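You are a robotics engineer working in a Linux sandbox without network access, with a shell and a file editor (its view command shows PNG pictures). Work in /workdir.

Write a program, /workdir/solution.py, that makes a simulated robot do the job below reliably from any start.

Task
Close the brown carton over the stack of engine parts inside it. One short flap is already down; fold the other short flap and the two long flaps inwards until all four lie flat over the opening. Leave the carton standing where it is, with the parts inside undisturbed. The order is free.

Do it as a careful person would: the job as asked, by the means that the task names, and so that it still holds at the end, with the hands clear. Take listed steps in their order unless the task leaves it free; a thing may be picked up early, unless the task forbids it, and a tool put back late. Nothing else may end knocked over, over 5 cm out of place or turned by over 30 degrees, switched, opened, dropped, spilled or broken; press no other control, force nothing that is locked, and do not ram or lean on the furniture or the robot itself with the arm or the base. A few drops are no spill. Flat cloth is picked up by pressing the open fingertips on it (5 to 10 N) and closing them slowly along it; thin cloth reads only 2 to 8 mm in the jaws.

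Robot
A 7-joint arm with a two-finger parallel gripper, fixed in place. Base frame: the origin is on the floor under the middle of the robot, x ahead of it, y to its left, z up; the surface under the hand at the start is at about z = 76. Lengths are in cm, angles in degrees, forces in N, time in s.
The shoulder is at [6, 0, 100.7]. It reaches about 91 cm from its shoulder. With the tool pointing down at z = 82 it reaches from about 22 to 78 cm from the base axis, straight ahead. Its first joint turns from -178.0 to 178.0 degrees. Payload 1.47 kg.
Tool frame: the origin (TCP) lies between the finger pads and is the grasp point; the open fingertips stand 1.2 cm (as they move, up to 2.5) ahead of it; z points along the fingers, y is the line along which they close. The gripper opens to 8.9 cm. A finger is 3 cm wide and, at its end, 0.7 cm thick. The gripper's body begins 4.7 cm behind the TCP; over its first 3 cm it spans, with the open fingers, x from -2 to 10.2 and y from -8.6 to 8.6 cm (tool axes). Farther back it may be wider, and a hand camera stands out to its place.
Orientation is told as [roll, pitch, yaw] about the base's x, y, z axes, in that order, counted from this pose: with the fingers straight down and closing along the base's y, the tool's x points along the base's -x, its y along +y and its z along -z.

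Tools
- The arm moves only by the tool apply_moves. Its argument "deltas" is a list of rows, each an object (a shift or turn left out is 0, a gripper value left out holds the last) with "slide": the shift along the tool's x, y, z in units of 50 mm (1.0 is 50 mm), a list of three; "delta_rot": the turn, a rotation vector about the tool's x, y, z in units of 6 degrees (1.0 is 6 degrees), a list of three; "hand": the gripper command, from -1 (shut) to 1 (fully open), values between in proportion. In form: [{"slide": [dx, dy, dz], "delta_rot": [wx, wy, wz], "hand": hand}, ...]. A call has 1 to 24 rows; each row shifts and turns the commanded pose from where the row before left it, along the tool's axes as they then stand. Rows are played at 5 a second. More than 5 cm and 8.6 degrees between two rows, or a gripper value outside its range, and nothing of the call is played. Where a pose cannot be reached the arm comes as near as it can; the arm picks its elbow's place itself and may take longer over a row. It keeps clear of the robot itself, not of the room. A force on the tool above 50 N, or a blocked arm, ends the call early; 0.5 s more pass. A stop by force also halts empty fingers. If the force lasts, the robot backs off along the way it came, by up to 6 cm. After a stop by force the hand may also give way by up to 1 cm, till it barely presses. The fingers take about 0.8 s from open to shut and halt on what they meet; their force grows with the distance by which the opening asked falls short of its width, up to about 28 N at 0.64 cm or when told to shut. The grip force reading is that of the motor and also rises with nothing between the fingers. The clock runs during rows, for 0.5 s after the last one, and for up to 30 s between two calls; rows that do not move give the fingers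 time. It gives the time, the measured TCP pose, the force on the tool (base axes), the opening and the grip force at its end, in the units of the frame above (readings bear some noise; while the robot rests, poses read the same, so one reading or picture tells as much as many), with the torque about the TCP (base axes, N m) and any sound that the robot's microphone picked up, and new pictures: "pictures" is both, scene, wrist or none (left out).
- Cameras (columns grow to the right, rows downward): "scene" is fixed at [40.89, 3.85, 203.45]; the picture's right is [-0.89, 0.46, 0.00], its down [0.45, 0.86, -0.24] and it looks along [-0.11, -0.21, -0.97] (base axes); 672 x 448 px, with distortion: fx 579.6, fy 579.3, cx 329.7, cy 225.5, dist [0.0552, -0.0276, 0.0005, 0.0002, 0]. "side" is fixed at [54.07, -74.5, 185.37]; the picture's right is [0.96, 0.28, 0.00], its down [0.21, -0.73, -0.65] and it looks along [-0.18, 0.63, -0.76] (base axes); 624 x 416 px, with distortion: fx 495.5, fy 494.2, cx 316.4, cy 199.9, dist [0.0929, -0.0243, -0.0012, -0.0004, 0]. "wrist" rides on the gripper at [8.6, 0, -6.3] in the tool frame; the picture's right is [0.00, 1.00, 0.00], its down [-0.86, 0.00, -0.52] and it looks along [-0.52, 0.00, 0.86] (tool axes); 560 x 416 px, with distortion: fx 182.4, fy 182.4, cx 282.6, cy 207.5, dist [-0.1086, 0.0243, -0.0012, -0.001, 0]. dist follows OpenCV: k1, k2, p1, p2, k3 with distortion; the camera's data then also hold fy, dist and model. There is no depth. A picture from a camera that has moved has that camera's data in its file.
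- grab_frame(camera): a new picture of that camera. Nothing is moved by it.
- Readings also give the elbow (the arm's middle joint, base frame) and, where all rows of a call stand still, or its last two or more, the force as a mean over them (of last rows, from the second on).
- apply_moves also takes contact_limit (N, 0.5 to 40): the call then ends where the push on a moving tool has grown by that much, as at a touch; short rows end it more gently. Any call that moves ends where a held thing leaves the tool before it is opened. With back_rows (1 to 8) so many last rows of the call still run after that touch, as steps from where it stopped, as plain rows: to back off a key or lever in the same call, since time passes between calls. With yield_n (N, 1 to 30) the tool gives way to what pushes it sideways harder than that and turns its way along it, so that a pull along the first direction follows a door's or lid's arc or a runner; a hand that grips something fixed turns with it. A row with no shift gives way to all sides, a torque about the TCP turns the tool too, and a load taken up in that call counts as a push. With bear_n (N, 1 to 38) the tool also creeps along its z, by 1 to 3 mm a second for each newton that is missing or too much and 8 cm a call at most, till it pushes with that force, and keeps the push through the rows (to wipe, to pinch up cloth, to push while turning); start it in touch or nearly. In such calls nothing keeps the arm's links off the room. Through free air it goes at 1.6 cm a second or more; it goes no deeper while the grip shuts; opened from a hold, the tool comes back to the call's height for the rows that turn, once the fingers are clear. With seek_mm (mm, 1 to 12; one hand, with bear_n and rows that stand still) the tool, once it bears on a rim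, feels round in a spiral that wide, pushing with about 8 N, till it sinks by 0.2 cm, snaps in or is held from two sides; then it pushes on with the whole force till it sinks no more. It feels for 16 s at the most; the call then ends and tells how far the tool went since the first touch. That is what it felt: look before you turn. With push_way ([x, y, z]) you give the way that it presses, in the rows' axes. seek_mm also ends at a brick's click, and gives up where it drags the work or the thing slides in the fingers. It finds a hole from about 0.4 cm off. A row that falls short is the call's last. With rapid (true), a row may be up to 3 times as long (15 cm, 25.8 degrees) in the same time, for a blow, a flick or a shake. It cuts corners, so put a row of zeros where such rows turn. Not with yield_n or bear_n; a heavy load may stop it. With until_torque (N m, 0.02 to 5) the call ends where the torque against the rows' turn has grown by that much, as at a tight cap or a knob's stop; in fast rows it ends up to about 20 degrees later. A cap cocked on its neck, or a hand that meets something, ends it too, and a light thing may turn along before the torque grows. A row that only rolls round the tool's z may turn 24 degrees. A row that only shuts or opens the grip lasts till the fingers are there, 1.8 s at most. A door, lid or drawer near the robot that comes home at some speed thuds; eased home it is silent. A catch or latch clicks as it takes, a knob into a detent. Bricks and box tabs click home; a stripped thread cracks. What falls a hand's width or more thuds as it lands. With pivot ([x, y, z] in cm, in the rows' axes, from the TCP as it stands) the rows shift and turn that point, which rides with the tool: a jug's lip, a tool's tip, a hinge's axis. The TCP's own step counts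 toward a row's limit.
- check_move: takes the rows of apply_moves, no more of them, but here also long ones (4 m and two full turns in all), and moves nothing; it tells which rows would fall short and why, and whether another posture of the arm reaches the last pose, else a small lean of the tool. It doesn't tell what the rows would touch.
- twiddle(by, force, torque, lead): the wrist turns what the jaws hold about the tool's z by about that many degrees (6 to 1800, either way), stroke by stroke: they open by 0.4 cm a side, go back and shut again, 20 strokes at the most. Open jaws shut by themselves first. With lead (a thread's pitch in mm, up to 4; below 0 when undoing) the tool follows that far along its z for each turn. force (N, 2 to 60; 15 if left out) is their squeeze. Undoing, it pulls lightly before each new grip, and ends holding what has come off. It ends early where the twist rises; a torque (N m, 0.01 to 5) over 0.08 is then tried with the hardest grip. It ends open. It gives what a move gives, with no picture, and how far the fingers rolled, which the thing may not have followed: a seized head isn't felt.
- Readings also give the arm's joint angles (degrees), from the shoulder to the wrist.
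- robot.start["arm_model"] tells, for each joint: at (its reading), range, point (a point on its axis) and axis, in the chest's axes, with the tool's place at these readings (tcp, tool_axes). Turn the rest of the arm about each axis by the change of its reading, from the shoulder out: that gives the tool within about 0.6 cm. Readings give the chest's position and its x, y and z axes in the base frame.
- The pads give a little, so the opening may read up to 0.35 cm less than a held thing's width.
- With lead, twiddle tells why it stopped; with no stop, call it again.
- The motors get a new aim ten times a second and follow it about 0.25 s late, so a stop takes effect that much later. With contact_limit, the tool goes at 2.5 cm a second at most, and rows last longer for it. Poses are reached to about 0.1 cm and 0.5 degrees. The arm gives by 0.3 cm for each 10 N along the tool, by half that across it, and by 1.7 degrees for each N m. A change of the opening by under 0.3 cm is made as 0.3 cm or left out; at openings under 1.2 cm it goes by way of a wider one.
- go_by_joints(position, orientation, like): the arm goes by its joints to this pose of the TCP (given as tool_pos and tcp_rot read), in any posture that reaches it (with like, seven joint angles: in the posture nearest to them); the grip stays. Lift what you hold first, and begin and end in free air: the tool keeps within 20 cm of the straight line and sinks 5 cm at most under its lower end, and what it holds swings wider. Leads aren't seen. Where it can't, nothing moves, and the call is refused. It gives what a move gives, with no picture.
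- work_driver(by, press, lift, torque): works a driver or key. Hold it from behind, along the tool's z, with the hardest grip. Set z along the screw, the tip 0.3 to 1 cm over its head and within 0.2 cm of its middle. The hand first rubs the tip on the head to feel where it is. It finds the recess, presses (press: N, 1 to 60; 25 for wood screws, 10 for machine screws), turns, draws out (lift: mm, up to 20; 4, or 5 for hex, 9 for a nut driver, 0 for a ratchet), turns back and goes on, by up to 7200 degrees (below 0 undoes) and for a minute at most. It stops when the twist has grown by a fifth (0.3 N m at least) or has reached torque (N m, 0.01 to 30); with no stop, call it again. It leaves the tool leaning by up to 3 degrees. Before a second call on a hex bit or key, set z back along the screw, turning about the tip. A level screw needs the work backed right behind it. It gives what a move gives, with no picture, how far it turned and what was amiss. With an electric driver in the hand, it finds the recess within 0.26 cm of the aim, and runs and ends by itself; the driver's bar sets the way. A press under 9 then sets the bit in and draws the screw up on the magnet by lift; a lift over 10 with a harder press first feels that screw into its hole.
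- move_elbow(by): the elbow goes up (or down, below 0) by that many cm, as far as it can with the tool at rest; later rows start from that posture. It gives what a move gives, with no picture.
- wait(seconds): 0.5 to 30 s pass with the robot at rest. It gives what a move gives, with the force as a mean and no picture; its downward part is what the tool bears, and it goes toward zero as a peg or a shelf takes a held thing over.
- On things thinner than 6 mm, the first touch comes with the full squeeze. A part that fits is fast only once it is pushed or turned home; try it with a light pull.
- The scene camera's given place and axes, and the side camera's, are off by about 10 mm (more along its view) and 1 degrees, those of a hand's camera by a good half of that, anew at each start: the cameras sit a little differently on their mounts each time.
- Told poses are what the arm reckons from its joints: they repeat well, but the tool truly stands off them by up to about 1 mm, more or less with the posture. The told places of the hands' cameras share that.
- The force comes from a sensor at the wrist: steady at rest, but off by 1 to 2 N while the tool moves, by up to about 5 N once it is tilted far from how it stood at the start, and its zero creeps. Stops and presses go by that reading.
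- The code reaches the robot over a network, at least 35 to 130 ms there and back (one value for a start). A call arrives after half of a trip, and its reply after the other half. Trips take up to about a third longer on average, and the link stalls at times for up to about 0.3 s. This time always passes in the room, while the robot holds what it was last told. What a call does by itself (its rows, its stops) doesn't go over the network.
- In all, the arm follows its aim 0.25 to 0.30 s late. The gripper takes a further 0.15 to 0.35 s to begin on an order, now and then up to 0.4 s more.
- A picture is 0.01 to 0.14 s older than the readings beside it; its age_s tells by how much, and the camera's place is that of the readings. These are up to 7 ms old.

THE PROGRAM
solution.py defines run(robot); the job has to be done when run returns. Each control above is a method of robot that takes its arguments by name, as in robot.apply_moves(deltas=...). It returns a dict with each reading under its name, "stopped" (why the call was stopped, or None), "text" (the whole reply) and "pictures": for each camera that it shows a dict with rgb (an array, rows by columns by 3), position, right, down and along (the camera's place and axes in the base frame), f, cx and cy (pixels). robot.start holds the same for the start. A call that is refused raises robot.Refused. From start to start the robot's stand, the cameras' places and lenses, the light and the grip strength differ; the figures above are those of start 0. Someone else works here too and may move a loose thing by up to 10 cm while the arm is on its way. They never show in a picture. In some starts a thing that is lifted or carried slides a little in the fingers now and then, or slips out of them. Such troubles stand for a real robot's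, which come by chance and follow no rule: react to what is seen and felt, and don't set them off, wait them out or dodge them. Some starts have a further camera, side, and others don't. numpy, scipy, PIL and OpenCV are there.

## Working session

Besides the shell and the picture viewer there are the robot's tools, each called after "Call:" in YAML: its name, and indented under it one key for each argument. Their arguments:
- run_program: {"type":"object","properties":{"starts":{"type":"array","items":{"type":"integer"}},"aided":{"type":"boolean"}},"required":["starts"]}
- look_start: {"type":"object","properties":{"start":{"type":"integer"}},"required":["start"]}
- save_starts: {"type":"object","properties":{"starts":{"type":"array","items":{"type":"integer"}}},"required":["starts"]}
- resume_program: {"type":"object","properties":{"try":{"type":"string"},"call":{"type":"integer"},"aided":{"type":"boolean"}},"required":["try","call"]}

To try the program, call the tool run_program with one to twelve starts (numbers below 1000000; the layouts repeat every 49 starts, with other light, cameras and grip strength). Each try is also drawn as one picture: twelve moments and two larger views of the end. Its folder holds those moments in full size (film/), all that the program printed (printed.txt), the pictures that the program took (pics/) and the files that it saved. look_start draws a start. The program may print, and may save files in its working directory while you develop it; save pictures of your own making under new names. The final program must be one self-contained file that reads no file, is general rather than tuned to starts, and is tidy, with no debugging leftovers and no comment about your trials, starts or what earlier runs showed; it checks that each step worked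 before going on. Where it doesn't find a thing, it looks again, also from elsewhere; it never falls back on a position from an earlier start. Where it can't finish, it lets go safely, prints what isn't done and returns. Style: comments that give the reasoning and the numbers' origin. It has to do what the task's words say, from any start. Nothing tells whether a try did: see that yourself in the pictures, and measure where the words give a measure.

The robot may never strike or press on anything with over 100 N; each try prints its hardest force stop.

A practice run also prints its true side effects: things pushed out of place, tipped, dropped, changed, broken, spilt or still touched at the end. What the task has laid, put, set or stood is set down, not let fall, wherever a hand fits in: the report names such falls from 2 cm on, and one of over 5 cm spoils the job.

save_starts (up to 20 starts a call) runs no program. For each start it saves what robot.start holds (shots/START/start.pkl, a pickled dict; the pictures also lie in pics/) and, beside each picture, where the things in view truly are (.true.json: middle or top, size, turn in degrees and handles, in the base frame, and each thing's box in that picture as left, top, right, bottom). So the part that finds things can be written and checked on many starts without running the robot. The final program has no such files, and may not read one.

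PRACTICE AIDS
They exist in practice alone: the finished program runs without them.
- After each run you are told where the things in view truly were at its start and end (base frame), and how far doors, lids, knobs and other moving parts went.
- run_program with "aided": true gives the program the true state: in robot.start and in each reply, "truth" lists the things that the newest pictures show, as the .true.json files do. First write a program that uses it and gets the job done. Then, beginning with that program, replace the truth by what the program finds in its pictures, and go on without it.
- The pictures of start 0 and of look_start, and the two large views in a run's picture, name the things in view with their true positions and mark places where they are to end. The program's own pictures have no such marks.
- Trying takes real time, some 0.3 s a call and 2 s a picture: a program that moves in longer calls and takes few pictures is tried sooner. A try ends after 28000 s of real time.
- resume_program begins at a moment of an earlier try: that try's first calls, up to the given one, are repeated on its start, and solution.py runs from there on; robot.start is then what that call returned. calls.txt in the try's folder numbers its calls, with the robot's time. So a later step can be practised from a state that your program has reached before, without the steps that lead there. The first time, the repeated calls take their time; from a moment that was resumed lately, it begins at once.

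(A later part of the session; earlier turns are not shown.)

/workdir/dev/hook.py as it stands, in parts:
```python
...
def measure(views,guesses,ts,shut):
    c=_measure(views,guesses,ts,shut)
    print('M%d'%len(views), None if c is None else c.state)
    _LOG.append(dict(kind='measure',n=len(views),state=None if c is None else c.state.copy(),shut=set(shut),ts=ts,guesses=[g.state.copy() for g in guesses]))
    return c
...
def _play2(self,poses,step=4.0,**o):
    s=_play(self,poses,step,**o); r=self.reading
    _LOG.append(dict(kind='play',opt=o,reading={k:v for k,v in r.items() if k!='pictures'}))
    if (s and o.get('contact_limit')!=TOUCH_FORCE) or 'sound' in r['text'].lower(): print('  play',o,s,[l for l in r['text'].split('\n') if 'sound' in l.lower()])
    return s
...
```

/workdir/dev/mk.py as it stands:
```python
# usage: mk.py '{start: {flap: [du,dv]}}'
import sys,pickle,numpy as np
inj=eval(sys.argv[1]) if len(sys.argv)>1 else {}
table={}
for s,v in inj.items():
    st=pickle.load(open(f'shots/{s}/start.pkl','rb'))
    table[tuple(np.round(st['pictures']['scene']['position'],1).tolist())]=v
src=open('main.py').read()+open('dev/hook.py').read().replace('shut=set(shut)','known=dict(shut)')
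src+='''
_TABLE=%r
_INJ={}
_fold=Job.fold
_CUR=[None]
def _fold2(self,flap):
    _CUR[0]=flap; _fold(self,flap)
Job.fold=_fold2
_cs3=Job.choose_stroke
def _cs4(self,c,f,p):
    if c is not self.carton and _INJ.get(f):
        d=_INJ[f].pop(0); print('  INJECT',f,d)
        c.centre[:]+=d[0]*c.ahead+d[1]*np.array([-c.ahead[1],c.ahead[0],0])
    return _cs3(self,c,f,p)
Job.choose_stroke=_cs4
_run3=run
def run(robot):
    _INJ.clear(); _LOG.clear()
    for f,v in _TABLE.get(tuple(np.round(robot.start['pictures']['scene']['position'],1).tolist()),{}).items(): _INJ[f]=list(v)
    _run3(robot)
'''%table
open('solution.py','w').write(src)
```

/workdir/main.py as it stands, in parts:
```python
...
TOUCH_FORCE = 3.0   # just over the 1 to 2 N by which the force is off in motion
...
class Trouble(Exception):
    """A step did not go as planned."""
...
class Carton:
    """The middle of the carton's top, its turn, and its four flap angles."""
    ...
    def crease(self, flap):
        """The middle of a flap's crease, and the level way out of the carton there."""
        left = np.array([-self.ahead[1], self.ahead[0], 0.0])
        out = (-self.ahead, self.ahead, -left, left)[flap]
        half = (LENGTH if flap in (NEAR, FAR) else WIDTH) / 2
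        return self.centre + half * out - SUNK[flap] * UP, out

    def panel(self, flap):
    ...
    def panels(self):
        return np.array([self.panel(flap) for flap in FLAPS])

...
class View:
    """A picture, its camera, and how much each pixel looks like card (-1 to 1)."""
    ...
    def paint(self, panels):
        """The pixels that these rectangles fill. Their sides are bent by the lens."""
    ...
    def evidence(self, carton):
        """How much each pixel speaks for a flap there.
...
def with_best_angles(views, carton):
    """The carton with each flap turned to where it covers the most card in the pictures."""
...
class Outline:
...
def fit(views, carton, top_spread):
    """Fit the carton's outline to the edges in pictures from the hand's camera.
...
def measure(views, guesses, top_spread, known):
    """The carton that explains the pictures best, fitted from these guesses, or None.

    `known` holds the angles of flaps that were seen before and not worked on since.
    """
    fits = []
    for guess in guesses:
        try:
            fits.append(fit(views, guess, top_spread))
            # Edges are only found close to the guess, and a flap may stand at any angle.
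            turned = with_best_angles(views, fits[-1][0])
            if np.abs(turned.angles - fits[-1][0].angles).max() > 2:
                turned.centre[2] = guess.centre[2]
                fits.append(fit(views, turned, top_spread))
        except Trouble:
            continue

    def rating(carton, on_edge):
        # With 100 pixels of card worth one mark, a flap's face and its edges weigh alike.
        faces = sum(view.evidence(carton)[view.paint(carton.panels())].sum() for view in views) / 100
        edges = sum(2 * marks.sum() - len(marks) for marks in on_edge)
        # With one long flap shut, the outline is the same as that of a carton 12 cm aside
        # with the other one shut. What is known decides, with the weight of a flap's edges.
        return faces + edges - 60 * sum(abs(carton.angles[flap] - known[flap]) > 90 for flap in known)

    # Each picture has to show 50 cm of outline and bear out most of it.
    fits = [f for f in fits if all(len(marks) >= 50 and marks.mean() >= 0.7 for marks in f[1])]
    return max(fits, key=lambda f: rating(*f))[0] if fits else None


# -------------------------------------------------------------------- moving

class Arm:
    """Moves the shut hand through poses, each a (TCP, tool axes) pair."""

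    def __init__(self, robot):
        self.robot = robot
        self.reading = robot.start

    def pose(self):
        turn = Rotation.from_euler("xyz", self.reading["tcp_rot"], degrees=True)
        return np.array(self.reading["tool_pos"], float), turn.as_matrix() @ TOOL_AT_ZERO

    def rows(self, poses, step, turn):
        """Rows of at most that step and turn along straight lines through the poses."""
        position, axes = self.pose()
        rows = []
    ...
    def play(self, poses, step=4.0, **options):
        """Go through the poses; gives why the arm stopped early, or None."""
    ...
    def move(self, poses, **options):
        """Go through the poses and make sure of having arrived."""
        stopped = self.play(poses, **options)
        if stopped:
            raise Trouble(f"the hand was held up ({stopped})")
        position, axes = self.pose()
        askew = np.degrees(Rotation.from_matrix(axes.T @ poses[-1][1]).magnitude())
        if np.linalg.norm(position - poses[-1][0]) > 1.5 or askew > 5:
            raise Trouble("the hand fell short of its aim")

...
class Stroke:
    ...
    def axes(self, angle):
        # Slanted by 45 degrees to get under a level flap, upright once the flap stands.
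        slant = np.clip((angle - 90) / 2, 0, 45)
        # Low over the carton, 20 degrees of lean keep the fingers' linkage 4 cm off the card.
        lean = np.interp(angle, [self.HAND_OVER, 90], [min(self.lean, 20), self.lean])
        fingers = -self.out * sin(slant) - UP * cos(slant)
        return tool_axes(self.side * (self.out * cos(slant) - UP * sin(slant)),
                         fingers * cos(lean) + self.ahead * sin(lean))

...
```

Call:
run_program:
  starts: [0,3,4,2]
  aided: true

```text
start 0: the program ran to its end; ended at 281 s after 117 calls; force stops 0; side effects: none; picture: runs/011_start0/film.png
truly, at the start (base frame, cm): left carton flap middle [32.4, -17.0, 114.1], turned to 110.0 degrees (shut 0.0, open 200.0); back carton flap middle [58.1, -4.2, 108.4], turned to 180.3 degrees (shut 0.0, open 200.0); front carton flap middle [49.9, -39.8, 108.4], turned to 180.3 degrees (shut 0.0, open 200.0)
truly, at the end (base frame, cm): left carton flap middle [40.7, -18.9, 108.1], turned to -0.0 degrees (shut 0.0, open 200.0); back carton flap middle [55.4, -15.9, 108.5], turned to -0.0 degrees (shut 0.0, open 200.0); front carton flap middle [52.6, -28.1, 108.5], turned to -0.0 degrees (shut 0.0, open 200.0); right carton flap middle [67.2, -25.1, 108.1], turned to -0.0 degrees (shut 0.0, open 200.0)
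truly, parts that move: left carton flap turns from 0 (shut) to 200 (open) degrees: 110 at the start, -0 to 110 on the way, -0 at the end; back carton flap turns from 0 (shut) to 200 (open) degrees: 180.3 at the start, -0 to 181.4 on the way, -0 at the end; front carton flap turns from 0 (shut) to 200 (open) degrees: 180.3 at the start, -0 to 200 on the way, -0 at the end; right carton flap turns from 0 (shut) to 200 (open) degrees: -0 at the start, -0 to -0 on the way, -0 at the end; main bearing ring turns from 0 (shut) to 360 (open) degrees: 0 at the start, 0 to 0 on the way, 0 at the end; connecting rod turns from 0 (shut) to 360 (open) degrees: 0 at the start, 0 to 0 on the way, 0 at the end
 was held up (stopped in row 3: the force on the tool changed by as much as was asked; the commanded pose now lies on the row's line, as far along as the tool got).
M1 [ 53.7 -22.2 108.9 -12.2 121.6  -1.6 179.6 180.3]
M2 [ 53.9 -22.1 108.5 -12.9 113.1  -2.  179.8 177.9]
  felt 0 108.57 t 48.3
M1 [ 53.6 -22.2 108.6 -12.3  -2.3  -1.2 179.9 180.9]
M2 [ 54.  -21.9 108.7 -12.5  -0.5  -1.3 180.3 181.8]
  INJECT 2 (0, 5)
  play {'contact_limit': 8.0} stopped in row 3: the force on the tool changed by as much as was asked; the commanded pose now lies on the row's line, as far along as the tool got []
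The right long flap is not shut yet: the hand was held up (stopped in row 3: the force on the tool changed by as much as was asked; the commanded pose now lies on the row's line, as far along as the tool got).
M1 [ 53.7 -22.  108.6 -12.4  -1.8  -1.2 198.2 181.8]
M2 [ 53.9 -21.8 108.6 -12.5  -0.4  -1.3 198.8 182.7]
  play {'contact_limit': 8.0} stopped in row 2: the force on the tool changed by as much as was asked; the commanded pose now lies on the row's line, as far along as the tool got []
The right long flap is not shut yet: the hand was held up (stopped in row 2: the force on the tool changed by as much as was asked; the commanded pose now lies on the row's line, as far along as the tool got).
M1 [ 53.7 -22.  108.6 -12.4  -1.9  -1.2 197.9 182.3]
M2 [ 53.8 -21.7 108.6 -12.4  -0.1  -1.2 198.5 182.8]
  play {'contact_limit': 8.0} stopped in row 2: the force on the tool changed by as much as was asked; the commanded pose now lies on the row's line, as far along as the tool got []
The right long flap is not shut yet: the hand was held up (stopped in row 2: the force on the tool changed by as much as was asked; the commanded pose now lies on the row's line, as far along as the tool got).
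M1 [ 53.7 -22.1 108.6 -12.3  12.1  -1.6 193.1 181.5]
M2 [ 53.7 -22.3 108.6 -12.7  11.   -1.  193.8 179.2]
  felt 0 108.56 t 135.7
M1 [ 53.6 -22.1 108.6 -12.3  -3.   -1.  192.9 181.7]
M2 [ 54.  -21.9 108.7 -12.4  -1.   -1.4 193.1 182.7]
  felt 2 108.5 t 181.4
M1 [ 53.7 -22.2 108.6 -12.3  -0.7  -0.9   1.4 181. ]
M2 [ 54.1 -22.2 108.6 -12.4  -1.1  -1.6   0.9 181.4]
  INJECT 3 (0, 5)
The left long flap is not shut yet: the fingertips met no flap over the opening.
M1 [ 53.6 -22.2 108.6 -12.3  -0.2  -1.    1.2 181.1]
M2 [ 54.1 -22.1 108.6 -12.3  -0.5  -1.4   0.7 181.6]
  felt 3 108.52 t 274.8
M1 [ 53.7 -22.1 108.6 -12.4  -0.    0.    0.4  -0.2]
All four flaps lie flat and the hand is clear.

start 3: the program ran to its end; ended at 267 s after 112 calls; force stops 0; side effects: none; picture: runs/011_start3/film.png
truly, at the start (base frame, cm): left carton flap middle [42.4, -12.0, 114.1], turned to 110.0 degrees (shut 0.0, open 200.0); back carton flap middle [68.1, 0.8, 108.4], turned to 180.3 degrees (shut 0.0, open 200.0); front carton flap middle [59.9, -34.8, 108.4], turned to 180.3 degrees (shut 0.0, open 200.0)
truly, at the end (base frame, cm): left carton flap middle [50.7, -14.0, 108.1], turned to -0.0 degrees (shut 0.0, open 200.0); back carton flap middle [65.4, -10.9, 108.5], turned to -0.0 degrees (shut 0.0, open 200.0); front carton flap middle [62.6, -23.1, 108.5], turned to -0.0 degrees (shut 0.0, open 200.0); right carton flap middle [77.3, -20.1, 108.1], turned to -0.0 degrees (shut 0.0, open 200.0)
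truly, parts that move: left carton flap turns from 0 (shut) to 200 (open) degrees: 110 at the start, -0 to 110 on the way, -0 at the end; back carton flap turns from 0 (shut) to 200 (open) degrees: 180.3 at the start, -0 to 200 on the way, -0 at the end; front carton flap turns from 0 (shut) to 200 (open) degrees: 180.3 at the start, -0 to 180.7 on the way, -0 at the end; right carton flap turns from 0 (shut) to 200 (open) degrees: -0 at the start, -0 to -0 on the way, -0 at the end; main bearing ring turns from 0 (shut) to 360 (open) degrees: 0 at the start, 0 to 0 on the way, 0 at the end; connecting rod turns from 0 (shut) to 360 (open) degrees: 0 at the start, 0 to 0 on the way, 0 at the end
M1 [ 64.5 -16.5 108.1 -13.  123.8  -1.2 180.7 178.2]
M2 [ 64.  -16.5 108.2 -12.8 110.1   0.  180.2 177.5]
  INJECT 0 (-6, 3)
  felt 0 108.57 t 33.3
M1 [ 64.6 -16.4 108.6 -13.1  14.   -1.3 181.3 180.3]
M2 [ 63.9 -16.3 108.6 -12.9   9.7  -0.5 180.9 180.8]
  felt 0 108.59 t 60.7
M1 [ 64.5 -16.4 108.6 -13.   -1.5  -0.9 181.3 180.1]
M2 [ 64.3 -17.  108.6 -13.1  -0.7  -0.9 181.7 180.6]
  INJECT 2 (0, -6)
  felt 2 108.5 t 103.5
M1 [ 64.5 -16.5 108.5 -13.   13.8  -1.7 181.3 180.4]
M2 [ 64.  -16.4 108.5 -13.   11.4  -1.1 181.2 180.5]
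  felt 0 108.61 t 130.9
M1 [ 64.5 -16.5 108.6 -13.1  -1.4  -1.2 181.5 180. ]
M2 [ 64.2 -17.1 108.6 -13.2  -0.6  -1.1 182.  180.2]
  felt 2 108.55 t 174.3
M1 [ 64.5 -16.5 108.5 -13.1  -0.6  -0.8   0.5 179.8]
M2 [ 64.1 -17.1 108.5 -13.2  -2.1  -1.4   0.6 180.9]
  INJECT 3 (-7, -7)
  play {'contact_limit': 8.0} stopped in row 3: the force on the tool changed by as much as was asked; the commanded pose now lies on the row's line, as far along as the tool got []
The left long flap is not shut yet: the hand was held up (stopped in row 3: the force on the tool changed by as much as was asked; the commanded pose now lies on the row's line, as far along as the tool got).
M1 [ 64.5 -16.5 108.5 -13.1  -0.4  -0.9   0.2 198.7]
M2 [ 63.9 -16.9 108.5 -13.1  -1.4  -1.1   0.1 199.3]
  play {'contact_limit': 8.0} stopped in row 2: the force on the tool changed by as much as was asked; the commanded pose now lies on the row's line, as far along as the tool got []
The left long flap is not shut yet: the hand was held up (stopped in row 2: the force on the tool changed by as much as was asked; the commanded pose now lies on the row's line, as far along as the tool got).
M1 [ 64.5 -16.6 108.5 -13.2  -0.1  -0.9   0.2 192.2]
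M2 [ 64.  -17.1 108.5 -13.1  -1.2  -1.4   0.2 193. ]
  felt 3 108.54 t 260.1
M1 [ 64.5 -16.3 108.5 -13.    0.   -0.   -0.9  -0.4]
All four flaps lie flat and the hand is clear.

start 4: the program ran to its end; ended at 154 s after 72 calls; force stops 0; side effects: none; picture: runs/011_start4/film.png
truly, at the start (base frame, cm): left carton flap middle [37.4, -7.0, 114.1], turned to 110.0 degrees (shut 0.0, open 200.0); back carton flap middle [63.1, 5.8, 108.4], turned to 180.3 degrees (shut 0.0, open 200.0); front carton flap middle [54.9, -29.8, 108.4], turned to 180.3 degrees (shut 0.0, open 200.0)
truly, at the end (base frame, cm): left carton flap middle [45.8, -8.9, 108.1], turned to -0.0 degrees (shut 0.0, open 200.0); back carton flap middle [63.1, 5.8, 108.4], turned to 180.8 degrees (shut 0.0, open 200.0); front carton flap middle [55.0, -29.4, 106.4], turned to 200.0 degrees (shut 0.0, open 200.0); right carton flap middle [72.3, -15.1, 108.1], turned to -0.0 degrees (shut 0.0, open 200.0)
truly, parts that move: left carton flap turns from 0 (shut) to 200 (open) degrees: 110 at the start, -0 to 110 on the way, -0 at the end; back carton flap turns from 0 (shut) to 200 (open) degrees: 180.3 at the start, 180.3 to 180.8 on the way, 180.8 at the end; front carton flap turns from 0 (shut) to 200 (open) degrees: 180.3 at the start, 180.3 to 200 on the way, 200 at the end; right carton flap turns from 0 (shut) to 200 (open) degrees: -0 at the start, -0 to -0 on the way, -0 at the end
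.2 -12.2 108.5 -13.1 123.3  -0.8 181.6 177.5]
M2 [ 59.  -12.2 108.3 -12.8 112.2  -0.6 180.7 177.6]
  INJECT 0 (10, 0)
The near short flap is not shut yet: the fingertips met no flap over the opening.
M1 [ 59.2 -12.3 108.5 -13.1 127.2  -1.1 181.7 177. ]
M2 [ 58.9 -12.3 108.3 -12.9 111.8  -0.9 180.7 177.6]
  felt 0 108.55 t 71.5
M1 [ 59.2 -12.2 108.6 -13.   -1.4  -0.9 181.8 179. ]
M2 [ 59.3 -12.1 108.6 -13.1  -1.5  -1.2 182.1 179.2]
  INJECT 2 (0, 10)
  play {'contact_limit': 8.0} stopped in row 2: the force on the tool changed by as much as was asked; the commanded pose now lies on the row's line, as far along as the tool got []
The right long flap is not shut yet: the hand was held up (stopped in row 2: the force on the tool changed by as much as was asked; the commanded pose now lies on the row's line, as far along as the tool got).
M1 [ 59.2 -12.3 108.6 -13.1  -1.5  -0.8 201.4 178.7]
M2 [ 59.2 -12.2 108.6 -13.2  -1.   -1.1 201.7 179.1]
  play {'contact_limit': 8.0} stopped in row 2: the force on the tool changed by as much as was asked; the commanded pose now lies on the row's line, as far along as the tool got []
The right long flap is not shut yet: the hand was held up (stopped in row 2: the force on the tool changed by as much as was asked; the commanded pose now lies on the row's line, as far along as the tool got).
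M1 [ 59.2 -12.2 108.6 -13.1  -1.2  -0.7 200.4 179.2]
M2 [ 59.2 -12.2 108.6 -13.2  -0.7  -1.1 201.3 179.5]
  play {'contact_limit': 8.0} stopped in row 2: the force on the tool changed by as much as was asked; the commanded pose now lies on the row's line, as far along as the tool got []
The right long flap is not shut yet: the hand was held up (stopped in row 2: the force on the tool changed by as much as was asked; the commanded pose now lies on the row's line, as far along as the tool got).
M1 [ 59.2 -12.1 108.6 -13.   -1.4  -0.5 200.3 179.5]
M2 [ 59.2 -12.1 108.6 -13.2  -1.1  -0.9 201.1 179.8]
  play {'contact_limit': 8.0} stopped in row 2: the force on the tool changed by as much as was asked; the commanded pose now lies on the row's line, as far along as the tool got []
The right long flap is not shut yet: the hand was held up (stopped in row 2: the force on the tool changed by as much as was asked; the commanded pose now lies on the row's line, as far along as the tool got).
M1 [ 59.2 -12.  108.6 -13.   -1.8  -0.7 199.9 180.2]
Not finished: the right long flap would not lie flat. Not confirmed shut: right long flap, left long flap.

start 2: the program ran to its end; ended at 185 s after 89 calls; force stops 0; side effects: none; picture: runs/011_start2/film.png
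truly, at the start (base frame, cm): left carton flap middle [37.4, -17.0, 114.1], turned to 110.0 degrees (shut 0.0, open 200.0); back carton flap middle [63.1, -4.2, 108.4], turned to 180.3 degrees (shut 0.0, open 200.0); front carton flap middle [54.9, -39.8, 108.4], turned to 180.3 degrees (shut 0.0, open 200.0)
truly, at the end (base frame, cm): left carton flap middle [45.7, -19.0, 108.1], turned to -0.0 degrees (shut 0.0, open 200.0); back carton flap middle [63.0, -4.6, 106.4], turned to 200.0 degrees (shut 0.0, open 200.0); front carton flap middle [57.6, -28.1, 108.5], turned to -0.0 degrees (shut 0.0, open 200.0); right carton flap middle [72.2, -25.1, 108.1], turned to -0.0 degrees (shut 0.0, open 200.0)
truly, parts that move: left carton flap turns from 0 (shut) to 200 (open) degrees: 110 at the start, -0 to 110 on the way, -0 at the end; back carton flap turns from 0 (shut) to 200 (open) degrees: 180.3 at the start, 180.3 to 200 on the way, 200 at the end; front carton flap turns from 0 (shut) to 200 (open) degrees: 180.3 at the start, -0 to 180.7 on the way, -0 at the end; right carton flap turns from 0 (shut) to 200 (open) degrees: -0 at the start, -0 to -0 on the way, -0 at the end; main bearing ring turns from 0 (shut) to 360 (open) degrees: 0 at the start, 0 to 0 on the way, 0 at the end
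 180.3 177.4]
  INJECT 0 (3, 9)
  felt 0 108.6 t 33.2
M1 [ 59.1 -21.7 108.6 -13.   10.8  -0.5 181.5 179.8]
M2 [ 58.9 -21.8 108.6 -13.    9.5  -0.3 181.2 180.3]
  felt 0 108.59 t 58.8
M1 [ 59.1 -21.7 108.5 -13.1  -0.2  -0.5 181.6 179.8]
M2 [ 59.2 -22.  108.6 -13.1  -0.5  -0.8 181.8 180.7]
  INJECT 2 (6, -3)
  stroke 2 -10 35
  felt 2 108.51 t 101.9
M1 [ 59.1 -21.7 108.5 -13.    0.2  -0.6  -0.2 180.2]
M2 [ 59.  -22.1 108.5 -13.2  -1.   -0.8  -0.1 181.2]
  INJECT 3 (0, -10)
  play {'contact_limit': 8.0} stopped in row 2: the force on the tool changed by as much as was asked; the commanded pose now lies on the row's line, as far along as the tool got []
The left long flap is not shut yet: the hand was held up (stopped in row 2: the force on the tool changed by as much as was asked; the commanded pose now lies on the row's line, as far along as the tool got).
M1 [ 59.1 -21.8 108.5 -13.    0.1  -0.6  -0.2 198.7]
M2 [ 59.  -22.1 108.5 -13.1  -0.8  -0.9   0.  199.2]
  play {'contact_limit': 8.0} stopped in row 2: the force on the tool changed by as much as was asked; the commanded pose now lies on the row's line, as far along as the tool got []
The left long flap is not shut yet: the hand was held up (stopped in row 2: the force on the tool changed by as much as was asked; the commanded pose now lies on the row's line, as far along as the tool got).
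M1 [ 59.1 -21.8 108.5 -13.   -0.   -0.5   0.  198.1]
M2 [ 59.  -22.2 108.5 -13.1  -1.   -1.    0.  199.3]
  play {'contact_limit': 8.0} stopped in row 2: the force on the tool changed by as much as was asked; the commanded pose now lies on the row's line, as far along as the tool got []
The left long flap is not shut yet: the hand was held up (stopped in row 2: the force on the tool changed by as much as was asked; the commanded pose now lies on the row's line, as far along as the tool got).
M1 [ 59.1 -21.7 108.5 -13.    0.1  -0.5  -0.3 198.6]
M2 [ 59.  -22.1 108.5 -13.1  -0.9  -1.    0.  199.2]
  play {'contact_limit': 8.0} stopped in row 2: the force on the tool changed by as much as was asked; the commanded pose now lies on the row's line, as far along as the tool got []
The left long flap is not shut yet: the hand was held up (stopped in row 2: the force on the tool changed by as much as was asked; the commanded pose now lies on the row's line, as far along as the tool got).
M1 [ 59.  -21.8 108.5 -12.9   0.   -0.7  -0.4 198.7]
Not finished: the left long flap would not lie flat. Not confirmed shut: left long flap.
```

```bash
cd /workdir && cat > dev/tr.py <<'EOF'
import pickle,sys,numpy as np
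L=pickle.load(open(sys.argv[1]+'/log2.pkl','rb')); t0,t1=map(float,sys.argv[2:4]); t=0
def ang(tr):
    return {x['name'].split()[0]:x.get('now') for x in (tr or []) if 'flap' in x['name']}, [x.get('middle',x.get('top')) for x in (tr or []) if x['name']=='oil carton']
for l in L:
    if l['kind']=='play':
        r=l['reading']; t=r['t']
        if t0<=t<=t1: print(t,l['opt'].get('contact_limit'),'STOP' if r['stopped'] else '',r['tool_pos'],r['force'],r['moment'],ang(r.get('truth')),[x for x in r['text'].split('\n') if ':' in x and x.split(':')[0] in('sound','heard')])
    elif l['kind']=='look' and t0<=t<=t1: print('   look',ang(l['truth']))
    elif l['kind']=='measure' and t0<=t<=t1: print('   M',None if l['state'] is None else np.round(l['state'],1))
EOF
python3 dev/tr.py runs/011_start3 20 106; echo; python3 dev/tr.py runs/011_start0 95 120
```

```text
25.6 8.0  [46.84, -9.49, 113.22] [-0.2, -0.1, 0.0] [-0.01, -0.04, 0.0] ({'left': 38.1, 'back': 180.4, 'front': 180.4, 'right': -0.0}, [None]) []
31.0 3.0 STOP [46.96, -9.49, 110.73] [-0.3, 0.1, 0.6] [-0.03, -0.06, 0.01] ({'left': -0.0, 'back': 180.5, 'front': 180.5, 'right': -0.0}, [None]) ['heard: thud']
32.3 3.0 STOP [46.95, -9.49, 110.73] [-0.5, 0.1, 0.6] [-0.02, -0.05, 0.01] ({'left': -0.0, 'back': 180.5, 'front': 180.5, 'right': -0.0}, [None]) []
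33.3 None  [46.93, -9.49, 112.77] [-0.1, 0.0, 0.0] [-0.02, -0.02, -0.01] ({'left': -0.0, 'back': 180.5, 'front': 180.5, 'right': -0.0}, [None]) []
35.1 None  [46.9, -9.54, 120.74] [-0.1, 0.1, 0.0] [-0.03, -0.02, 0.01] ({'left': -0.0, 'back': 180.5, 'front': 180.5, 'right': -0.0}, [None]) []
36.7 None  [47.03, -9.47, 127.52] [-0.1, 0.1, 0.1] [-0.02, -0.03, 0.0] ({'left': -0.0, 'back': 180.5, 'front': 180.5, 'right': -0.0}, [None]) []
38.2 None  [50.17, -12.45, 134.84] [0.3, -0.5, 0.3] [0.05, 0.05, 0.03] ({'left': -0.0, 'back': 180.5, 'front': 180.5, 'right': -0.0}, []) []
   look ({'left': -0.0, 'back': 180.5, 'front': 180.5, 'right': -0.0}, [])
   M [ 64.6 -16.4 108.6 -13.1  14.   -1.3 181.3 180.3]
41.6 None  [37.25, -10.03, 127.72] [-0.1, 0.2, 0.3] [-0.04, -0.01, 0.0] ({'left': -0.0, 'back': 180.5, 'front': 180.5}, []) []
   look ({'left': -0.0, 'back': 180.5, 'front': 180.5}, [])
   M [ 63.9 -16.3 108.6 -12.9   9.7  -0.5 180.9 180.8]
44.5 None  [49.61, -13.06, 125.6] [-0.3, 0.0, 0.3] [-0.01, -0.04, 0.0] ({'left': -0.0, 'back': 180.5, 'front': 180.5, 'right': -0.0}, [None]) []
49.0 8.0  [51.2, -13.34, 116.53] [-0.1, -0.1, 0.2] [-0.01, -0.01, 0.01] ({'left': -0.0, 'back': 180.5, 'front': 180.5, 'right': -0.0}, [None]) []
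50.8 8.0  [51.96, -13.63, 113.74] [-0.1, -0.1, 0.0] [-0.01, -0.02, 0.01] ({'left': -0.0, 'back': 180.5, 'front': 180.5, 'right': -0.0}, [None]) []
57.7 3.0 STOP [52.01, -13.61, 110.75] [-0.1, -0.2, 0.7] [0.01, 0.0, 0.0] ({'left': -0.0, 'back': 180.6, 'front': 180.6, 'right': -0.0}, [None]) []
58.9 3.0 STOP [52.0, -13.6, 110.75] [0.0, -0.2, 0.7] [0.01, 0.01, 0.0] ({'left': -0.0, 'back': 180.6, 'front': 180.6, 'right': -0.0}, [None]) []
60.7 None  [52.07, -13.53, 112.73] [0.0, -0.3, 0.1] [0.02, 0.01, 0.0] ({'left': -0.0, 'back': 180.6, 'front': 180.6, 'right': -0.0}, [None]) []
62.5 None  [52.1, -13.55, 120.56] [0.2, -0.1, -0.3] [0.0, 0.03, 0.0] ({'left': -0.0, 'back': 180.6, 'front': 180.6, 'right': -0.0}, [None]) []
64.0 None  [50.61, -13.17, 127.69] [0.3, -0.4, -0.4] [0.03, 0.02, -0.01] ({'left': -0.0, 'back': 180.6, 'front': 180.6, 'right': -0.0}, [None]) []
65.5 None  [50.07, -12.49, 134.77] [0.3, -0.3, 0.3] [0.02, 0.06, 0.01] ({'left': -0.0, 'back': 180.6, 'front': 180.6, 'right': -0.0}, []) []
   look ({'left': -0.0, 'back': 180.6, 'front': 180.6, 'right': -0.0}, [])
   M [ 64.5 -16.4 108.6 -13.   -1.5  -0.9 181.3 180.1]
70.4 None  [50.61, -33.88, 128.01] [0.6, -0.2, 0.2] [0.01, 0.1, 0.01] ({'left': -0.0, 'back': 180.6, 'front': 180.6, 'right': -0.0}, [None]) []
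   look ({'left': -0.0, 'back': 180.6, 'front': 180.6, 'right': -0.0}, [None])
   M [ 64.3 -17.  108.6 -13.1  -0.7  -0.9 181.7 180.6]
72.9 None  [44.89, -49.18, 114.19] [0.5, -0.4, 0.0] [0.01, 0.06, 0.08] ({'left': -0.0, 'back': 180.6, 'front': 180.6, 'right': -0.0}, []) []
80.3 8.0  [51.47, -44.24, 102.26] [0.3, -0.4, 0.5] [-0.02, 0.08, 0.09] ({'left': -0.0, 'back': 180.6, 'front': 180.6, 'right': -0.0}, [None]) []
94.4 8.0  [56.05, -26.61, 113.9] [0.3, -0.2, 0.0] [0.01, 0.05, 0.01] ({'left': -0.0, 'back': 180.6, 'front': 180.6, 'right': -0.0}, [None]) []
101.2 3.0 STOP [56.04, -26.62, 111.09] [0.1, 0.0, 0.9] [-0.01, 0.06, 0.01] ({'left': -0.0, 'back': 180.6, 'front': 180.6, 'right': -0.0}, [None]) []
102.4 3.0 STOP [56.03, -26.62, 111.09] [0.3, -0.1, 1.3] [-0.01, 0.05, 0.0] ({'left': -0.0, 'back': 180.6, 'front': 180.7, 'right': -0.0}, [None]) []
103.5 None  [56.02, -26.6, 113.02] [0.2, 0.0, 0.3] [-0.01, 0.05, 0.01] ({'left': -0.0, 'back': 180.6, 'front': 180.7, 'right': -0.0}, [None]) []
105.3 None  [53.31, -25.99, 120.56] [0.4, -0.2, 0.6] [0.02, 0.1, 0.02] ({'left': -0.0, 'back': 180.6, 'front': 180.7, 'right': -0.0}, [None]) []

98.8 None  [39.9, -39.69, 128.16] [0.2, 0.1, 0.3] [0.0, 0.04, 0.01] ({'left': -0.0, 'back': 180.7, 'front': 200.0, 'right': -0.0}, []) []
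   look ({'left': -0.0, 'back': 180.7, 'front': 200.0, 'right': -0.0}, [None])
   M [ 5.380e+01 -2.170e+01  1.086e+02 -1.240e+01 -1.000e-01 -1.200e+00
  1.985e+02  1.828e+02]
102.1 None  [36.84, -44.55, 110.81] [0.2, -0.3, 0.3] [0.02, 0.05, 0.05] ({'left': -0.0, 'back': 180.7, 'front': 200.0, 'right': -0.0}, [None]) []
105.5 8.0 STOP [36.91, -44.62, 105.07] [0.1, -0.7, -0.4] [0.02, 0.06, 0.05] ({'left': -0.0, 'back': 180.8, 'front': 195.6, 'right': -0.0}, [None]) []
107.3 None  [31.41, -48.06, 109.76] [0.3, -0.2, 0.2] [0.03, 0.05, 0.05] ({'left': -0.0, 'back': 180.8, 'front': 194.3, 'right': -0.0}, [None]) []
110.7 None  [29.21, -44.14, 127.55] [0.1, -0.3, 0.4] [0.01, 0.05, 0.04] ({'left': -0.0, 'back': 180.8, 'front': 194.3}, []) []
114.3 None  [40.87, -15.94, 134.69] [-0.1, -0.2, 0.3] [0.05, 0.01, 0.04] ({'left': -0.0, 'back': 180.8, 'front': 194.3, 'right': -0.0}, []) []
   look ({'left': -0.0, 'back': 180.8, 'front': 194.3, 'right': -0.0}, [])
   M [ 53.7 -22.1 108.6 -12.3  12.1  -1.6 193.1 181.5]
118.4 None  [26.41, -16.11, 127.83] [0.0, 0.0, 0.4] [0.01, 0.01, 0.01] ({'left': -0.0, 'back': 180.8, 'front': 194.3}, []) []
   look ({'left': -0.0, 'back': 180.8, 'front': 194.3}, [])
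   M [ 53.7 -22.3 108.6 -12.7  11.   -1.  193.8 179.2]
```

```bash
cd /workdir && python3 - <<'EOF'
import pickle,glob
for r in sorted(glob.glob('runs/009*')+glob.glob('runs/010*')):
    L=pickle.load(open(r+'/log2.pkl','rb'))
    print(r,[(l['reading']['t'],x) for l in L if l['kind']=='play' for x in l['reading']['text'].split('\n') if x.startswith('heard')])
s=open('main.py').read()
def rep(a,b):
    global s
    assert s.count(a)==1,(s.count(a),a)
    s=s.replace(a,b)
rep('''        # Slanted by 45 degrees to get under a level flap, upright once the flap stands.
        slant = np.clip((angle - 90) / 2, 0, 45)
''','''        # Upright once the flap stands; before that at 45 degrees to a level or drooping flap,
        # so that the fingers get under it while the gripper's body stays outside its edge.
        slant = max(0, (angle - 90) / 2, angle - 135)
''')
a=s.index("    fits = []\n    for guess in guesses:"); b=s.index("# -------------------------------------------------------------------- moving")
s=s[:a]+'''    def rating(carton, on_edge):
        # Each picture has to show 50 cm of outline and bear out most of it.
        if any(len(marks) < 50 or marks.mean() < 0.7 for marks in on_edge):
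            return -np.inf
        # With 100 pixels of card worth one mark, a flap's face and its edges weigh alike.
        faces = sum(view.evidence(carton)[view.paint(carton.panels())].sum() for view in views) / 100
        edges = sum(2 * marks.sum() - len(marks) for marks in on_edge)
        # With one long flap shut, the outline is the same as that of a carton 12 cm aside
        # with the other one shut. What is known decides, with the weight of a flap's edges.
        return faces + edges - 60 * sum(abs(carton.angles[flap] - known[flap]) > 90 for flap in known)

    rated = [(-np.inf, None)]
    for guess in guesses:
        try:
            carton, on_edge = fit(views, guess, top_spread)
            rated.append((rating(carton, on_edge), carton))
            # Edges are only found close to the guess, and a flap may stand at any angle.
            turned = with_best_angles(views, carton)
            if np.abs(turned.angles - carton.angles).max() > 2:
                turned.centre[2] = guess.centre[2]
                carton, on_edge = fit(views, turned, top_spread)
                # Free angles always fit a little better; it takes a quarter of a flap's edges.
                rated.append((rating(carton, on_edge) - 15, carton))
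        except Trouble:
            continue
    return max(rated, key=lambda pair: pair[0])[1]


'''+s[b:]
open('main.py','w').write(s)
EOF
cat > dev/t2.py <<'EOF'
# replay logged measurements with the present main.py
import sys,pickle,glob; sys.path.insert(0,'.')
from main import *
from multiprocessing import Pool
np.set_printoptions(precision=1,suppress=True,linewidth=200)
def one(run):
    L=pickle.load(open(run+'/log2.pkl','rb')); out=[]; views=[]; known={}
    for l in L:
        if l['kind']=='look' and l['camera']=='wrist': views.append(View(l['picture'],l['pose'])); tr=l['truth']
        if l['kind']=='measure':
            if l['n']==1: ov=views[-1]
            vs=[ov] if l['n']==1 else [ov,views[-1]]
            g=[Carton(s) for s in l['guesses']]
            if l['n']==2: g[0].angles[:]=last.angles
            c=measure(vs,g,l['ts'],l.get('known',{}))
            if l['n']==1: last=c
            if c is None or l['state'] is None or np.abs(c.state-l['state']).max()>3:
                out.append('%s M%d was %s now %s %s'%(run,l['n'],l['state'],None if c is None else c.state,{x['name'].split()[0]:x.get('now') for x in (tr or []) if 'flap' in x['name']}))
    return out
if __name__=='__main__':
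    cv2.setNumThreads(1)
    runs=sorted(sum((glob.glob(p) for p in sys.argv[1:]),[]))
    with Pool(4) as p:
        for o in p.imap(one,runs):
            for x in o: print(x)
EOF
nproc; time OMP_NUM_THREADS=1 python3 dev/t2.py 'runs/009*' 'runs/010*' 'runs/011*'
```

```text
runs/009_start0 [(31.8, 'heard: thud'), (74.8, 'heard: thud')]
runs/010_start1 [(73.7, 'heard: thud')]
runs/010_start2 []
runs/010_start3 []
runs/010_start37 []
runs/010_start38 []
runs/010_start4 []
runs/010_start5 [(30.4, 'heard: thud')]
runs/010_start52 []
2
runs/010_start2 M1 was [ 59.  -21.8 108.1 -13.  126.7  -0.7 180.9 177.9] now [ 59.  -21.8 108.  -13.1 102.9  -0.5 180.6 178.1] {}
runs/010_start37 M1 was [ 59.1 -11.5 108.5 -12.7 124.3  -1.1 180.8 178.3] now [ 59.  -11.5 108.5 -12.6 102.9  -0.8 180.7 178.5] {}
runs/010_start38 M1 was [ 58.2 -17.4 107.8 -13.1 122.1  -1.  180.6 178.5] now [ 58.2 -17.4 107.8 -13.1 105.3  -0.8 180.5 178.4] {}
runs/010_start4 M1 was [ 59.2 -12.2 108.5 -13.1 130.6  -0.9 181.5 177.7] now [ 59.2 -12.2 108.5 -13.  105.7  -0.7 181.4 177.7] {}
runs/010_start5 M1 was [ 59.5 -18.1 108.3 -12.5 130.8  -1.8 180.3 178.1] now [ 59.5 -18.1 108.3 -12.5 101.8  -1.5 180.3 178.2] {}
runs/011_start0 M1 was [ 53.7 -22.1 108.6 -12.3  12.1  -1.6 193.1 181.5] now [ 53.7 -22.1 108.6 -12.3  -2.3  -1.3 192.8 181.7] {'left': -0.0, 'back': 180.8, 'front': 194.3, 'right': -0.0}
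runs/011_start0 M2 was [ 53.7 -22.3 108.6 -12.7  11.   -1.  193.8 179.2] now [ 53.6 -22.3 108.6 -12.7  -2.   -0.9 193.7 179.4] {'left': -0.0, 'back': 180.8, 'front': 194.3}
runs/011_start2 M1 was [ 59.1 -21.7 108.6 -13.   10.8  -0.5 181.5 179.8] now [ 59.  -21.7 108.6 -13.   -0.2  -0.4 181.4 179.9] {'left': -0.0, 'back': 180.6, 'front': 180.6, 'right': -0.0}
runs/011_start2 M2 was [ 58.9 -21.8 108.6 -13.    9.5  -0.3 181.2 180.3] now [ 58.9 -21.8 108.6 -13.    0.1  -0.2 181.3 180.2] {'left': -0.0, 'back': 180.6, 'front': 180.6}
runs/011_start3 M1 was [ 64.6 -16.4 108.6 -13.1  14.   -1.3 181.3 180.3] now [ 64.5 -16.4 108.6 -13.1  -1.1  -1.1 181.1 180.2] {'left': -0.0, 'back': 180.5, 'front': 180.5, 'right': -0.0}
runs/011_start3 M2 was [ 63.9 -16.3 108.6 -12.9   9.7  -0.5 180.9 180.8] now [ 63.9 -16.3 108.6 -12.9   0.2  -0.5 180.9 180.6] {'left': -0.0, 'back': 180.5, 'front': 180.5}
runs/011_start3 M1 was [ 64.5 -16.5 108.5 -13.   13.8  -1.7 181.3 180.4] now [ 64.4 -16.5 108.5 -13.   -0.9  -1.4 181.3 180.2] {'left': -0.0, 'back': 180.6, 'front': 180.7, 'right': -0.0}
runs/011_start3 M2 was [ 64.  -16.4 108.5 -13.   11.4  -1.1 181.2 180.5] now [ 64.  -16.5 108.5 -13.   -0.1  -1.1 181.2 180.5] {'left': -0.0, 'back': 180.6, 'front': 180.7}
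runs/011_start4 M1 was [ 59.2 -12.2 108.5 -13.1 123.3  -0.8 181.6 177.5] now [ 59.2 -12.2 108.5 -13.  106.3  -0.7 181.6 177.7] {'left': 110.0, 'back': 180.3, 'front': 180.3, 'right': -0.0}
real	0m55.402s
user	1m48.114s
sys	0m0.439s
```

```bash
cd /workdir && sed -i "s/or 'sound' in r\['text'\].lower()): print('  play',o,s,\[l for l in r\['text'\].split('\\\\n') if 'sound' in l.lower()\])/): print('  STOP',r['t'])/" dev/hook.py && grep -n "STOP\|sound" dev/hook.py; python3 - <<'EOF'
s=open('/workdir/dev/hook.py').read()
a=s.index("    if (s and o.get"); b=s.index("    return s\nArm.play")
s=s[:a]+"    if s and o.get('contact_limit')!=TOUCH_FORCE: print('  STOP',r['t'])\n"+s[b:]
s=s.replace("    print('M%d'%len(views), None if c is None else c.state)\n","    print('M%d'%len(views), None if c is None else c.state[[0,1,4,5,6,7]].round().astype(int))\n")
open('/workdir/dev/hook.py','w').write(s)
s=open('/workdir/main.py').read()
s=s.replace('''raise Trouble(f"the hand was held up ({stopped})")''','''raise Trouble("something was in the hand's way")''').replace('''        stopped = self.play(poses, **options)
        if stopped:
''','''        if self.play(poses, **options):
''')
open('/workdir/main.py','w').write(s)
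EOF
python3 dev/mk.py '{0:{0:[(7,0)],2:[(0,5)],3:[(0,-10)]}, 3:{0:[(6,0)],2:[(0,8)],3:[(-7,-7)]}, 4:{0:[(-10,0)],2:[(0,10)],3:[(5,-5)]}, 1:{0:[(4,0)],2:[(0,3)],3:[(0,-3)]}}'
```

```text
22:    if (s and o.get('contact_limit')!=TOUCH_FORCE) or 'sound' in r['text'].lower(): print('  play',o,s,[l for l in r['text'].split('\n') if 'sound' in l.lower()])
```

Call:
run_program:
  starts: [0,3,4,1]
  aided: true

```text
start 0: the program ran to its end; ended at 205 s after 82 calls; force stops 0; side effects: none; picture: runs/012_start0/film.png
truly, at the start (base frame, cm): left carton flap middle [32.4, -17.0, 114.1], turned to 110.0 degrees (shut 0.0, open 200.0); back carton flap middle [58.1, -4.2, 108.4], turned to 180.3 degrees (shut 0.0, open 200.0); front carton flap middle [49.9, -39.8, 108.4], turned to 180.3 degrees (shut 0.0, open 200.0)
truly, at the end (base frame, cm): left carton flap middle [40.7, -18.9, 108.1], turned to -0.0 degrees (shut 0.0, open 200.0); back carton flap middle [55.4, -15.9, 108.5], turned to -0.0 degrees (shut 0.0, open 200.0); front carton flap middle [52.6, -28.1, 108.5], turned to -0.0 degrees (shut 0.0, open 200.0); right carton flap middle [67.3, -25.1, 108.1], turned to -0.0 degrees (shut 0.0, open 200.0)
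truly, parts that move: left carton flap turns from 0 (shut) to 200 (open) degrees: 110 at the start, -0 to 110 on the way, -0 at the end; back carton flap turns from 0 (shut) to 200 (open) degrees: 180.3 at the start, -0 to 200 on the way, -0 at the end; front carton flap turns from 0 (shut) to 200 (open) degrees: 180.3 at the start, -0 to 200 on the way, -0 at the end; right carton flap turns from 0 (shut) to 200 (open) degrees: -0 at the start, -0 to -0 on the way, -0 at the end; main bearing ring turns from 0 (shut) to 360 (open) degrees: 0 at the start, 0 to 0 on the way, 0 at the end; connecting rod turns from 0 (shut) to 360 (open) degrees: 0 at the start, 0 to 0 on the way, 0 at the end
M1 [ 54 -22 122  -1 180 180]
M2 [ 54 -22 112  -2 180 178]
  INJECT 0 (7, 0)
The near short flap is not shut yet: the fingertips met no flap over the opening.
M1 [ 54 -22 120  -1 179 180]
M2 [ 54 -22 112  -2 180 178]
  felt 0 108.58 t 68.6
M1 [ 54 -22  -1  -1 180 181]
M2 [ 54 -22   0  -1 180 182]
  INJECT 2 (0, 5)
  STOP 85.1
The right long flap is not shut yet: something was in the hand's way.
M1 [ 54 -22  -2  -1 198 182]
M2 [ 54 -22   0  -1 199 182]
  felt 2 108.53 t 133.2
M1 [ 54 -22   0  -1   1 181]
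M2 [ 54 -22  -1  -2   1 181]
  INJECT 3 (0, -10)
  STOP 150.0
The left long flap is not shut yet: something was in the hand's way.
M1 [ 54 -22   0  -1   2 199]
M2 [ 54 -22   0  -1   1 200]
  felt 3 108.53 t 198.9
M1 [ 54 -22   0   0   1   0]
All four flaps lie flat and the hand is clear.

start 3: the program ran to its end; ended at 182 s after 78 calls; force stops 0; side effects: none; picture: runs/012_start3/film.png
truly, at the start (base frame, cm): left carton flap middle [42.4, -12.0, 114.1], turned to 110.0 degrees (shut 0.0, open 200.0); back carton flap middle [68.1, 0.8, 108.4], turned to 180.3 degrees (shut 0.0, open 200.0); front carton flap middle [59.9, -34.8, 108.4], turned to 180.3 degrees (shut 0.0, open 200.0)
truly, at the end (base frame, cm): left carton flap middle [50.7, -14.0, 108.1], turned to -0.0 degrees (shut 0.0, open 200.0); back carton flap middle [65.4, -10.9, 108.5], turned to -0.0 degrees (shut 0.0, open 200.0); front carton flap middle [62.6, -23.1, 108.5], turned to -0.0 degrees (shut 0.0, open 200.0); right carton flap middle [77.3, -20.1, 108.1], turned to -0.0 degrees (shut 0.0, open 200.0)
truly, parts that move: left carton flap turns from 0 (shut) to 200 (open) degrees: 110 at the start, -0 to 110 on the way, -0 at the end; back carton flap turns from 0 (shut) to 200 (open) degrees: 180.3 at the start, -0 to 200 on the way, -0 at the end; front carton flap turns from 0 (shut) to 200 (open) degrees: 180.3 at the start, -0 to 200 on the way, -0 at the end; right carton flap turns from 0 (shut) to 200 (open) degrees: -0 at the start, -0 to -0 on the way, -0 at the end; main bearing ring turns from 0 (shut) to 360 (open) degrees: 0 at the start, 0 to 0 on the way, 0 at the end; connecting rod turns from 0 (shut) to 360 (open)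 degrees: 0 at the start, 0 to 0 on the way, 0 at the end
M1 [ 65 -16 122  -1 181 178]
M2 [ 64 -16 111   2 178 177]
  INJECT 0 (6, 0)
  STOP 15.7
The near short flap is not shut yet: something was in the hand's way.
M1 [ 64 -16 112   0 180 178]
M2 [ 64 -16 111   2 178 177]
  felt 0 108.59 t 45.1
M1 [ 65 -17  -2  -1 181 180]
M2 [ 64 -17  -1  -1 182 181]
  INJECT 2 (0, 8)
  STOP 60.5
The right long flap is not shut yet: something was in the hand's way.
M1 [ 65 -16  -2  -1 199 181]
M2 [ 64 -17  -1  -1 200 181]
  felt 2 108.55 t 109.4
M1 [ 64 -16   0  -1   0 180]
M2 [ 64 -17  -1  -1   0 181]
  INJECT 3 (-7, -7)
  STOP 127.2
The left long flap is not shut yet: something was in the hand's way.
M1 [ 65 -17  -1  -1   0 198]
M2 [ 64 -17  -2  -2   0 199]
  felt 3 108.55 t 175.9
M1 [ 65 -16   0   0  -1  -1]
All four flaps lie flat and the hand is clear.

start 4: the program ran to its end; ended at 199 s after 79 calls; force stops 0; side effects: none; picture: runs/012_start4/film.png
truly, at the start (base frame, cm): left carton flap middle [37.4, -7.0, 114.1], turned to 110.0 degrees (shut 0.0, open 200.0); back carton flap middle [63.1, 5.8, 108.4], turned to 180.3 degrees (shut 0.0, open 200.0); front carton flap middle [54.9, -29.8, 108.4], turned to 180.3 degrees (shut 0.0, open 200.0)
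truly, at the end (base frame, cm): left carton flap middle [45.7, -9.0, 108.1], turned to -0.0 degrees (shut 0.0, open 200.0); back carton flap middle [60.4, -5.9, 108.5], turned to -0.0 degrees (shut 0.0, open 200.0); front carton flap middle [57.6, -18.1, 108.5], turned to -0.0 degrees (shut 0.0, open 200.0); right carton flap middle [72.3, -15.1, 108.1], turned to -0.0 degrees (shut 0.0, open 200.0)
truly, parts that move: left carton flap turns from 0 (shut) to 200 (open) degrees: 110 at the start, -0 to 110 on the way, -0 at the end; back carton flap turns from 0 (shut) to 200 (open) degrees: 180.3 at the start, -0 to 200 on the way, -0 at the end; front carton flap turns from 0 (shut) to 200 (open) degrees: 180.3 at the start, -0 to 200 on the way, -0 at the end; right carton flap turns from 0 (shut) to 200 (open) degrees: -0 at the start, -0 to -0 on the way, -0 at the end; main bearing ring turns from 0 (shut) to 360 (open) degrees: 0 at the start, 0 to 0 on the way, 0 at the end; connecting rod turns from 0 (shut) to 360 (open) degrees: 0 at the start, 0 to 0 on the way, 0 at the end
M1 [ 59 -12 106  -1 182 178]
M2 [ 59 -12 112   0 181 178]
  INJECT 0 (-10, 0)
  STOP 25.3
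The near short flap is not shut yet: something was in the hand's way.
M1 [ 59 -12 105  -1 182 178]
M2 [ 59 -12 100  -1 181 178]
  felt 0 108.56 t 55.9
M1 [ 59 -12  -1  -1 182 179]
M2 [ 59 -12  -1  -1 183 180]
  INJECT 2 (0, 10)
  STOP 73.0
The right long flap is not shut yet: something was in the hand's way.
M1 [ 59 -12  -1  -1 200 179]
M2 [ 59 -12  -1  -1 202 179]
  felt 2 108.52 t 123.7
M1 [ 59 -12   0  -1   0 180]
M2 [ 59 -12  -1  -1   0 181]
  INJECT 3 (5, -5)
  STOP 142.6
The left long flap is not shut yet: something was in the hand's way.
M1 [ 59 -12   0  -1   0 198]
M2 [ 59 -12  -1  -1   0 199]
  felt 3 108.52 t 192.3
M1 [ 59 -12   0   0  -1   0]
All four flaps lie flat and the hand is clear.

start 1: the program ran to its end; ended at 181 s after 79 calls; force stops 0; side effects: none; picture: runs/012_start1/film.png
truly, at the start (base frame, cm): left carton flap middle [33.7, -12.3, 114.4], turned to 97.7 degrees (shut 0.0, open 200.0); back carton flap middle [58.1, 0.8, 108.4], turned to 180.4 degrees (shut 0.0, open 200.0); front carton flap middle [49.9, -34.8, 108.4], turned to 180.4 degrees (shut 0.0, open 200.0)
truly, at the end (base frame, cm): left carton flap middle [40.8, -13.9, 108.1], turned to -0.0 degrees (shut 0.0, open 200.0); back carton flap middle [55.4, -10.9, 108.5], turned to -0.0 degrees (shut 0.0, open 200.0); front carton flap middle [52.6, -23.1, 108.5], turned to -0.0 degrees (shut 0.0, open 200.0); right carton flap middle [67.3, -20.1, 108.1], turned to -0.0 degrees (shut 0.0, open 200.0)
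truly, parts that move: left carton flap turns from 0 (shut) to 200 (open) degrees: 97.7 at the start, -0 to 97.7 on the way, -0 at the end; back carton flap turns from 0 (shut) to 200 (open) degrees: 180.4 at the start, -0 to 181.2 on the way, -0 at the end; front carton flap turns from 0 (shut) to 200 (open) degrees: 180.4 at the start, -0 to 187 on the way, -0 at the end; right carton flap turns from 0 (shut) to 200 (open) degrees: -0 at the start, -0 to -0 on the way, -0 at the end; main bearing ring turns from 0 (shut) to 360 (open) degrees: 0 at the start, 0 to 0 on the way, 0 at the end; connecting rod turns from 0 (shut) to 360 (open) degrees: 0 at the start, 0 to 0 on the way, 0 at the end
M1 [ 54 -18  98   0 180 179]
M2 [ 54 -17  98  -1 180 178]
  INJECT 0 (4, 0)
  STOP 15.9
The near short flap is not shut yet: something was in the hand's way.
M1 [ 54 -17 103   0 180 179]
M2 [ 54 -17  98  -1 180 178]
  felt 0 108.57 t 46.4
M1 [ 54 -17  -2   0 181 179]
M2 [ 54 -17  -1   0 181 181]
  INJECT 2 (0, 3)
  STOP 64.0
The right long flap is not shut yet: something was in the hand's way.
M1 [ 54 -17  -2   0 184 180]
M2 [ 54 -17  -1  -1 185 181]
  felt 2 108.54 t 110.4
M1 [ 54 -18  -1   0   2 179]
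M2 [ 54 -17  -2  -1   1 181]
  INJECT 3 (0, -3)
  STOP 131.3
The left long flap is not shut yet: something was in the hand's way.
M1 [ 54 -18  -1   0   1 162]
M2 [ 54 -17  -1  -1   0 162]
  felt 3 108.55 t 174.8
M1 [ 54 -17   0   0   1   0]
All four flaps lie flat and the hand is clear.
```

Call:
save_starts:
  starts: [1000,1001,2345,7777,12345,54321,98765,123456,500001,999999]

```text
shots/1000: start.pkl, pics/000_scene.true.json, pics/000_wrist.true.json, pics/000_side.true.json
shots/1001: start.pkl, pics/000_scene.true.json, pics/000_wrist.true.json, pics/000_side.true.json
shots/2345: start.pkl, pics/000_scene.true.json, pics/000_wrist.true.json, pics/000_side.true.json
shots/7777: start.pkl, pics/000_scene.true.json, pics/000_wrist.true.json, pics/000_side.true.json
shots/12345: start.pkl, pics/000_scene.true.json, pics/000_wrist.true.json, pics/000_side.true.json
shots/54321: start.pkl, pics/000_scene.true.json, pics/000_wrist.true.json, pics/000_side.true.json
shots/98765: start.pkl, pics/000_scene.true.json, pics/000_wrist.true.json, pics/000_side.true.json
shots/123456: start.pkl, pics/000_scene.true.json, pics/000_wrist.true.json, pics/000_side.true.json
shots/500001: start.pkl, pics/000_scene.true.json, pics/000_wrist.true.json, pics/000_side.true.json
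shots/999999: start.pkl, pics/000_scene.true.json, pics/000_wrist.true.json, pics/000_side.true.json
```

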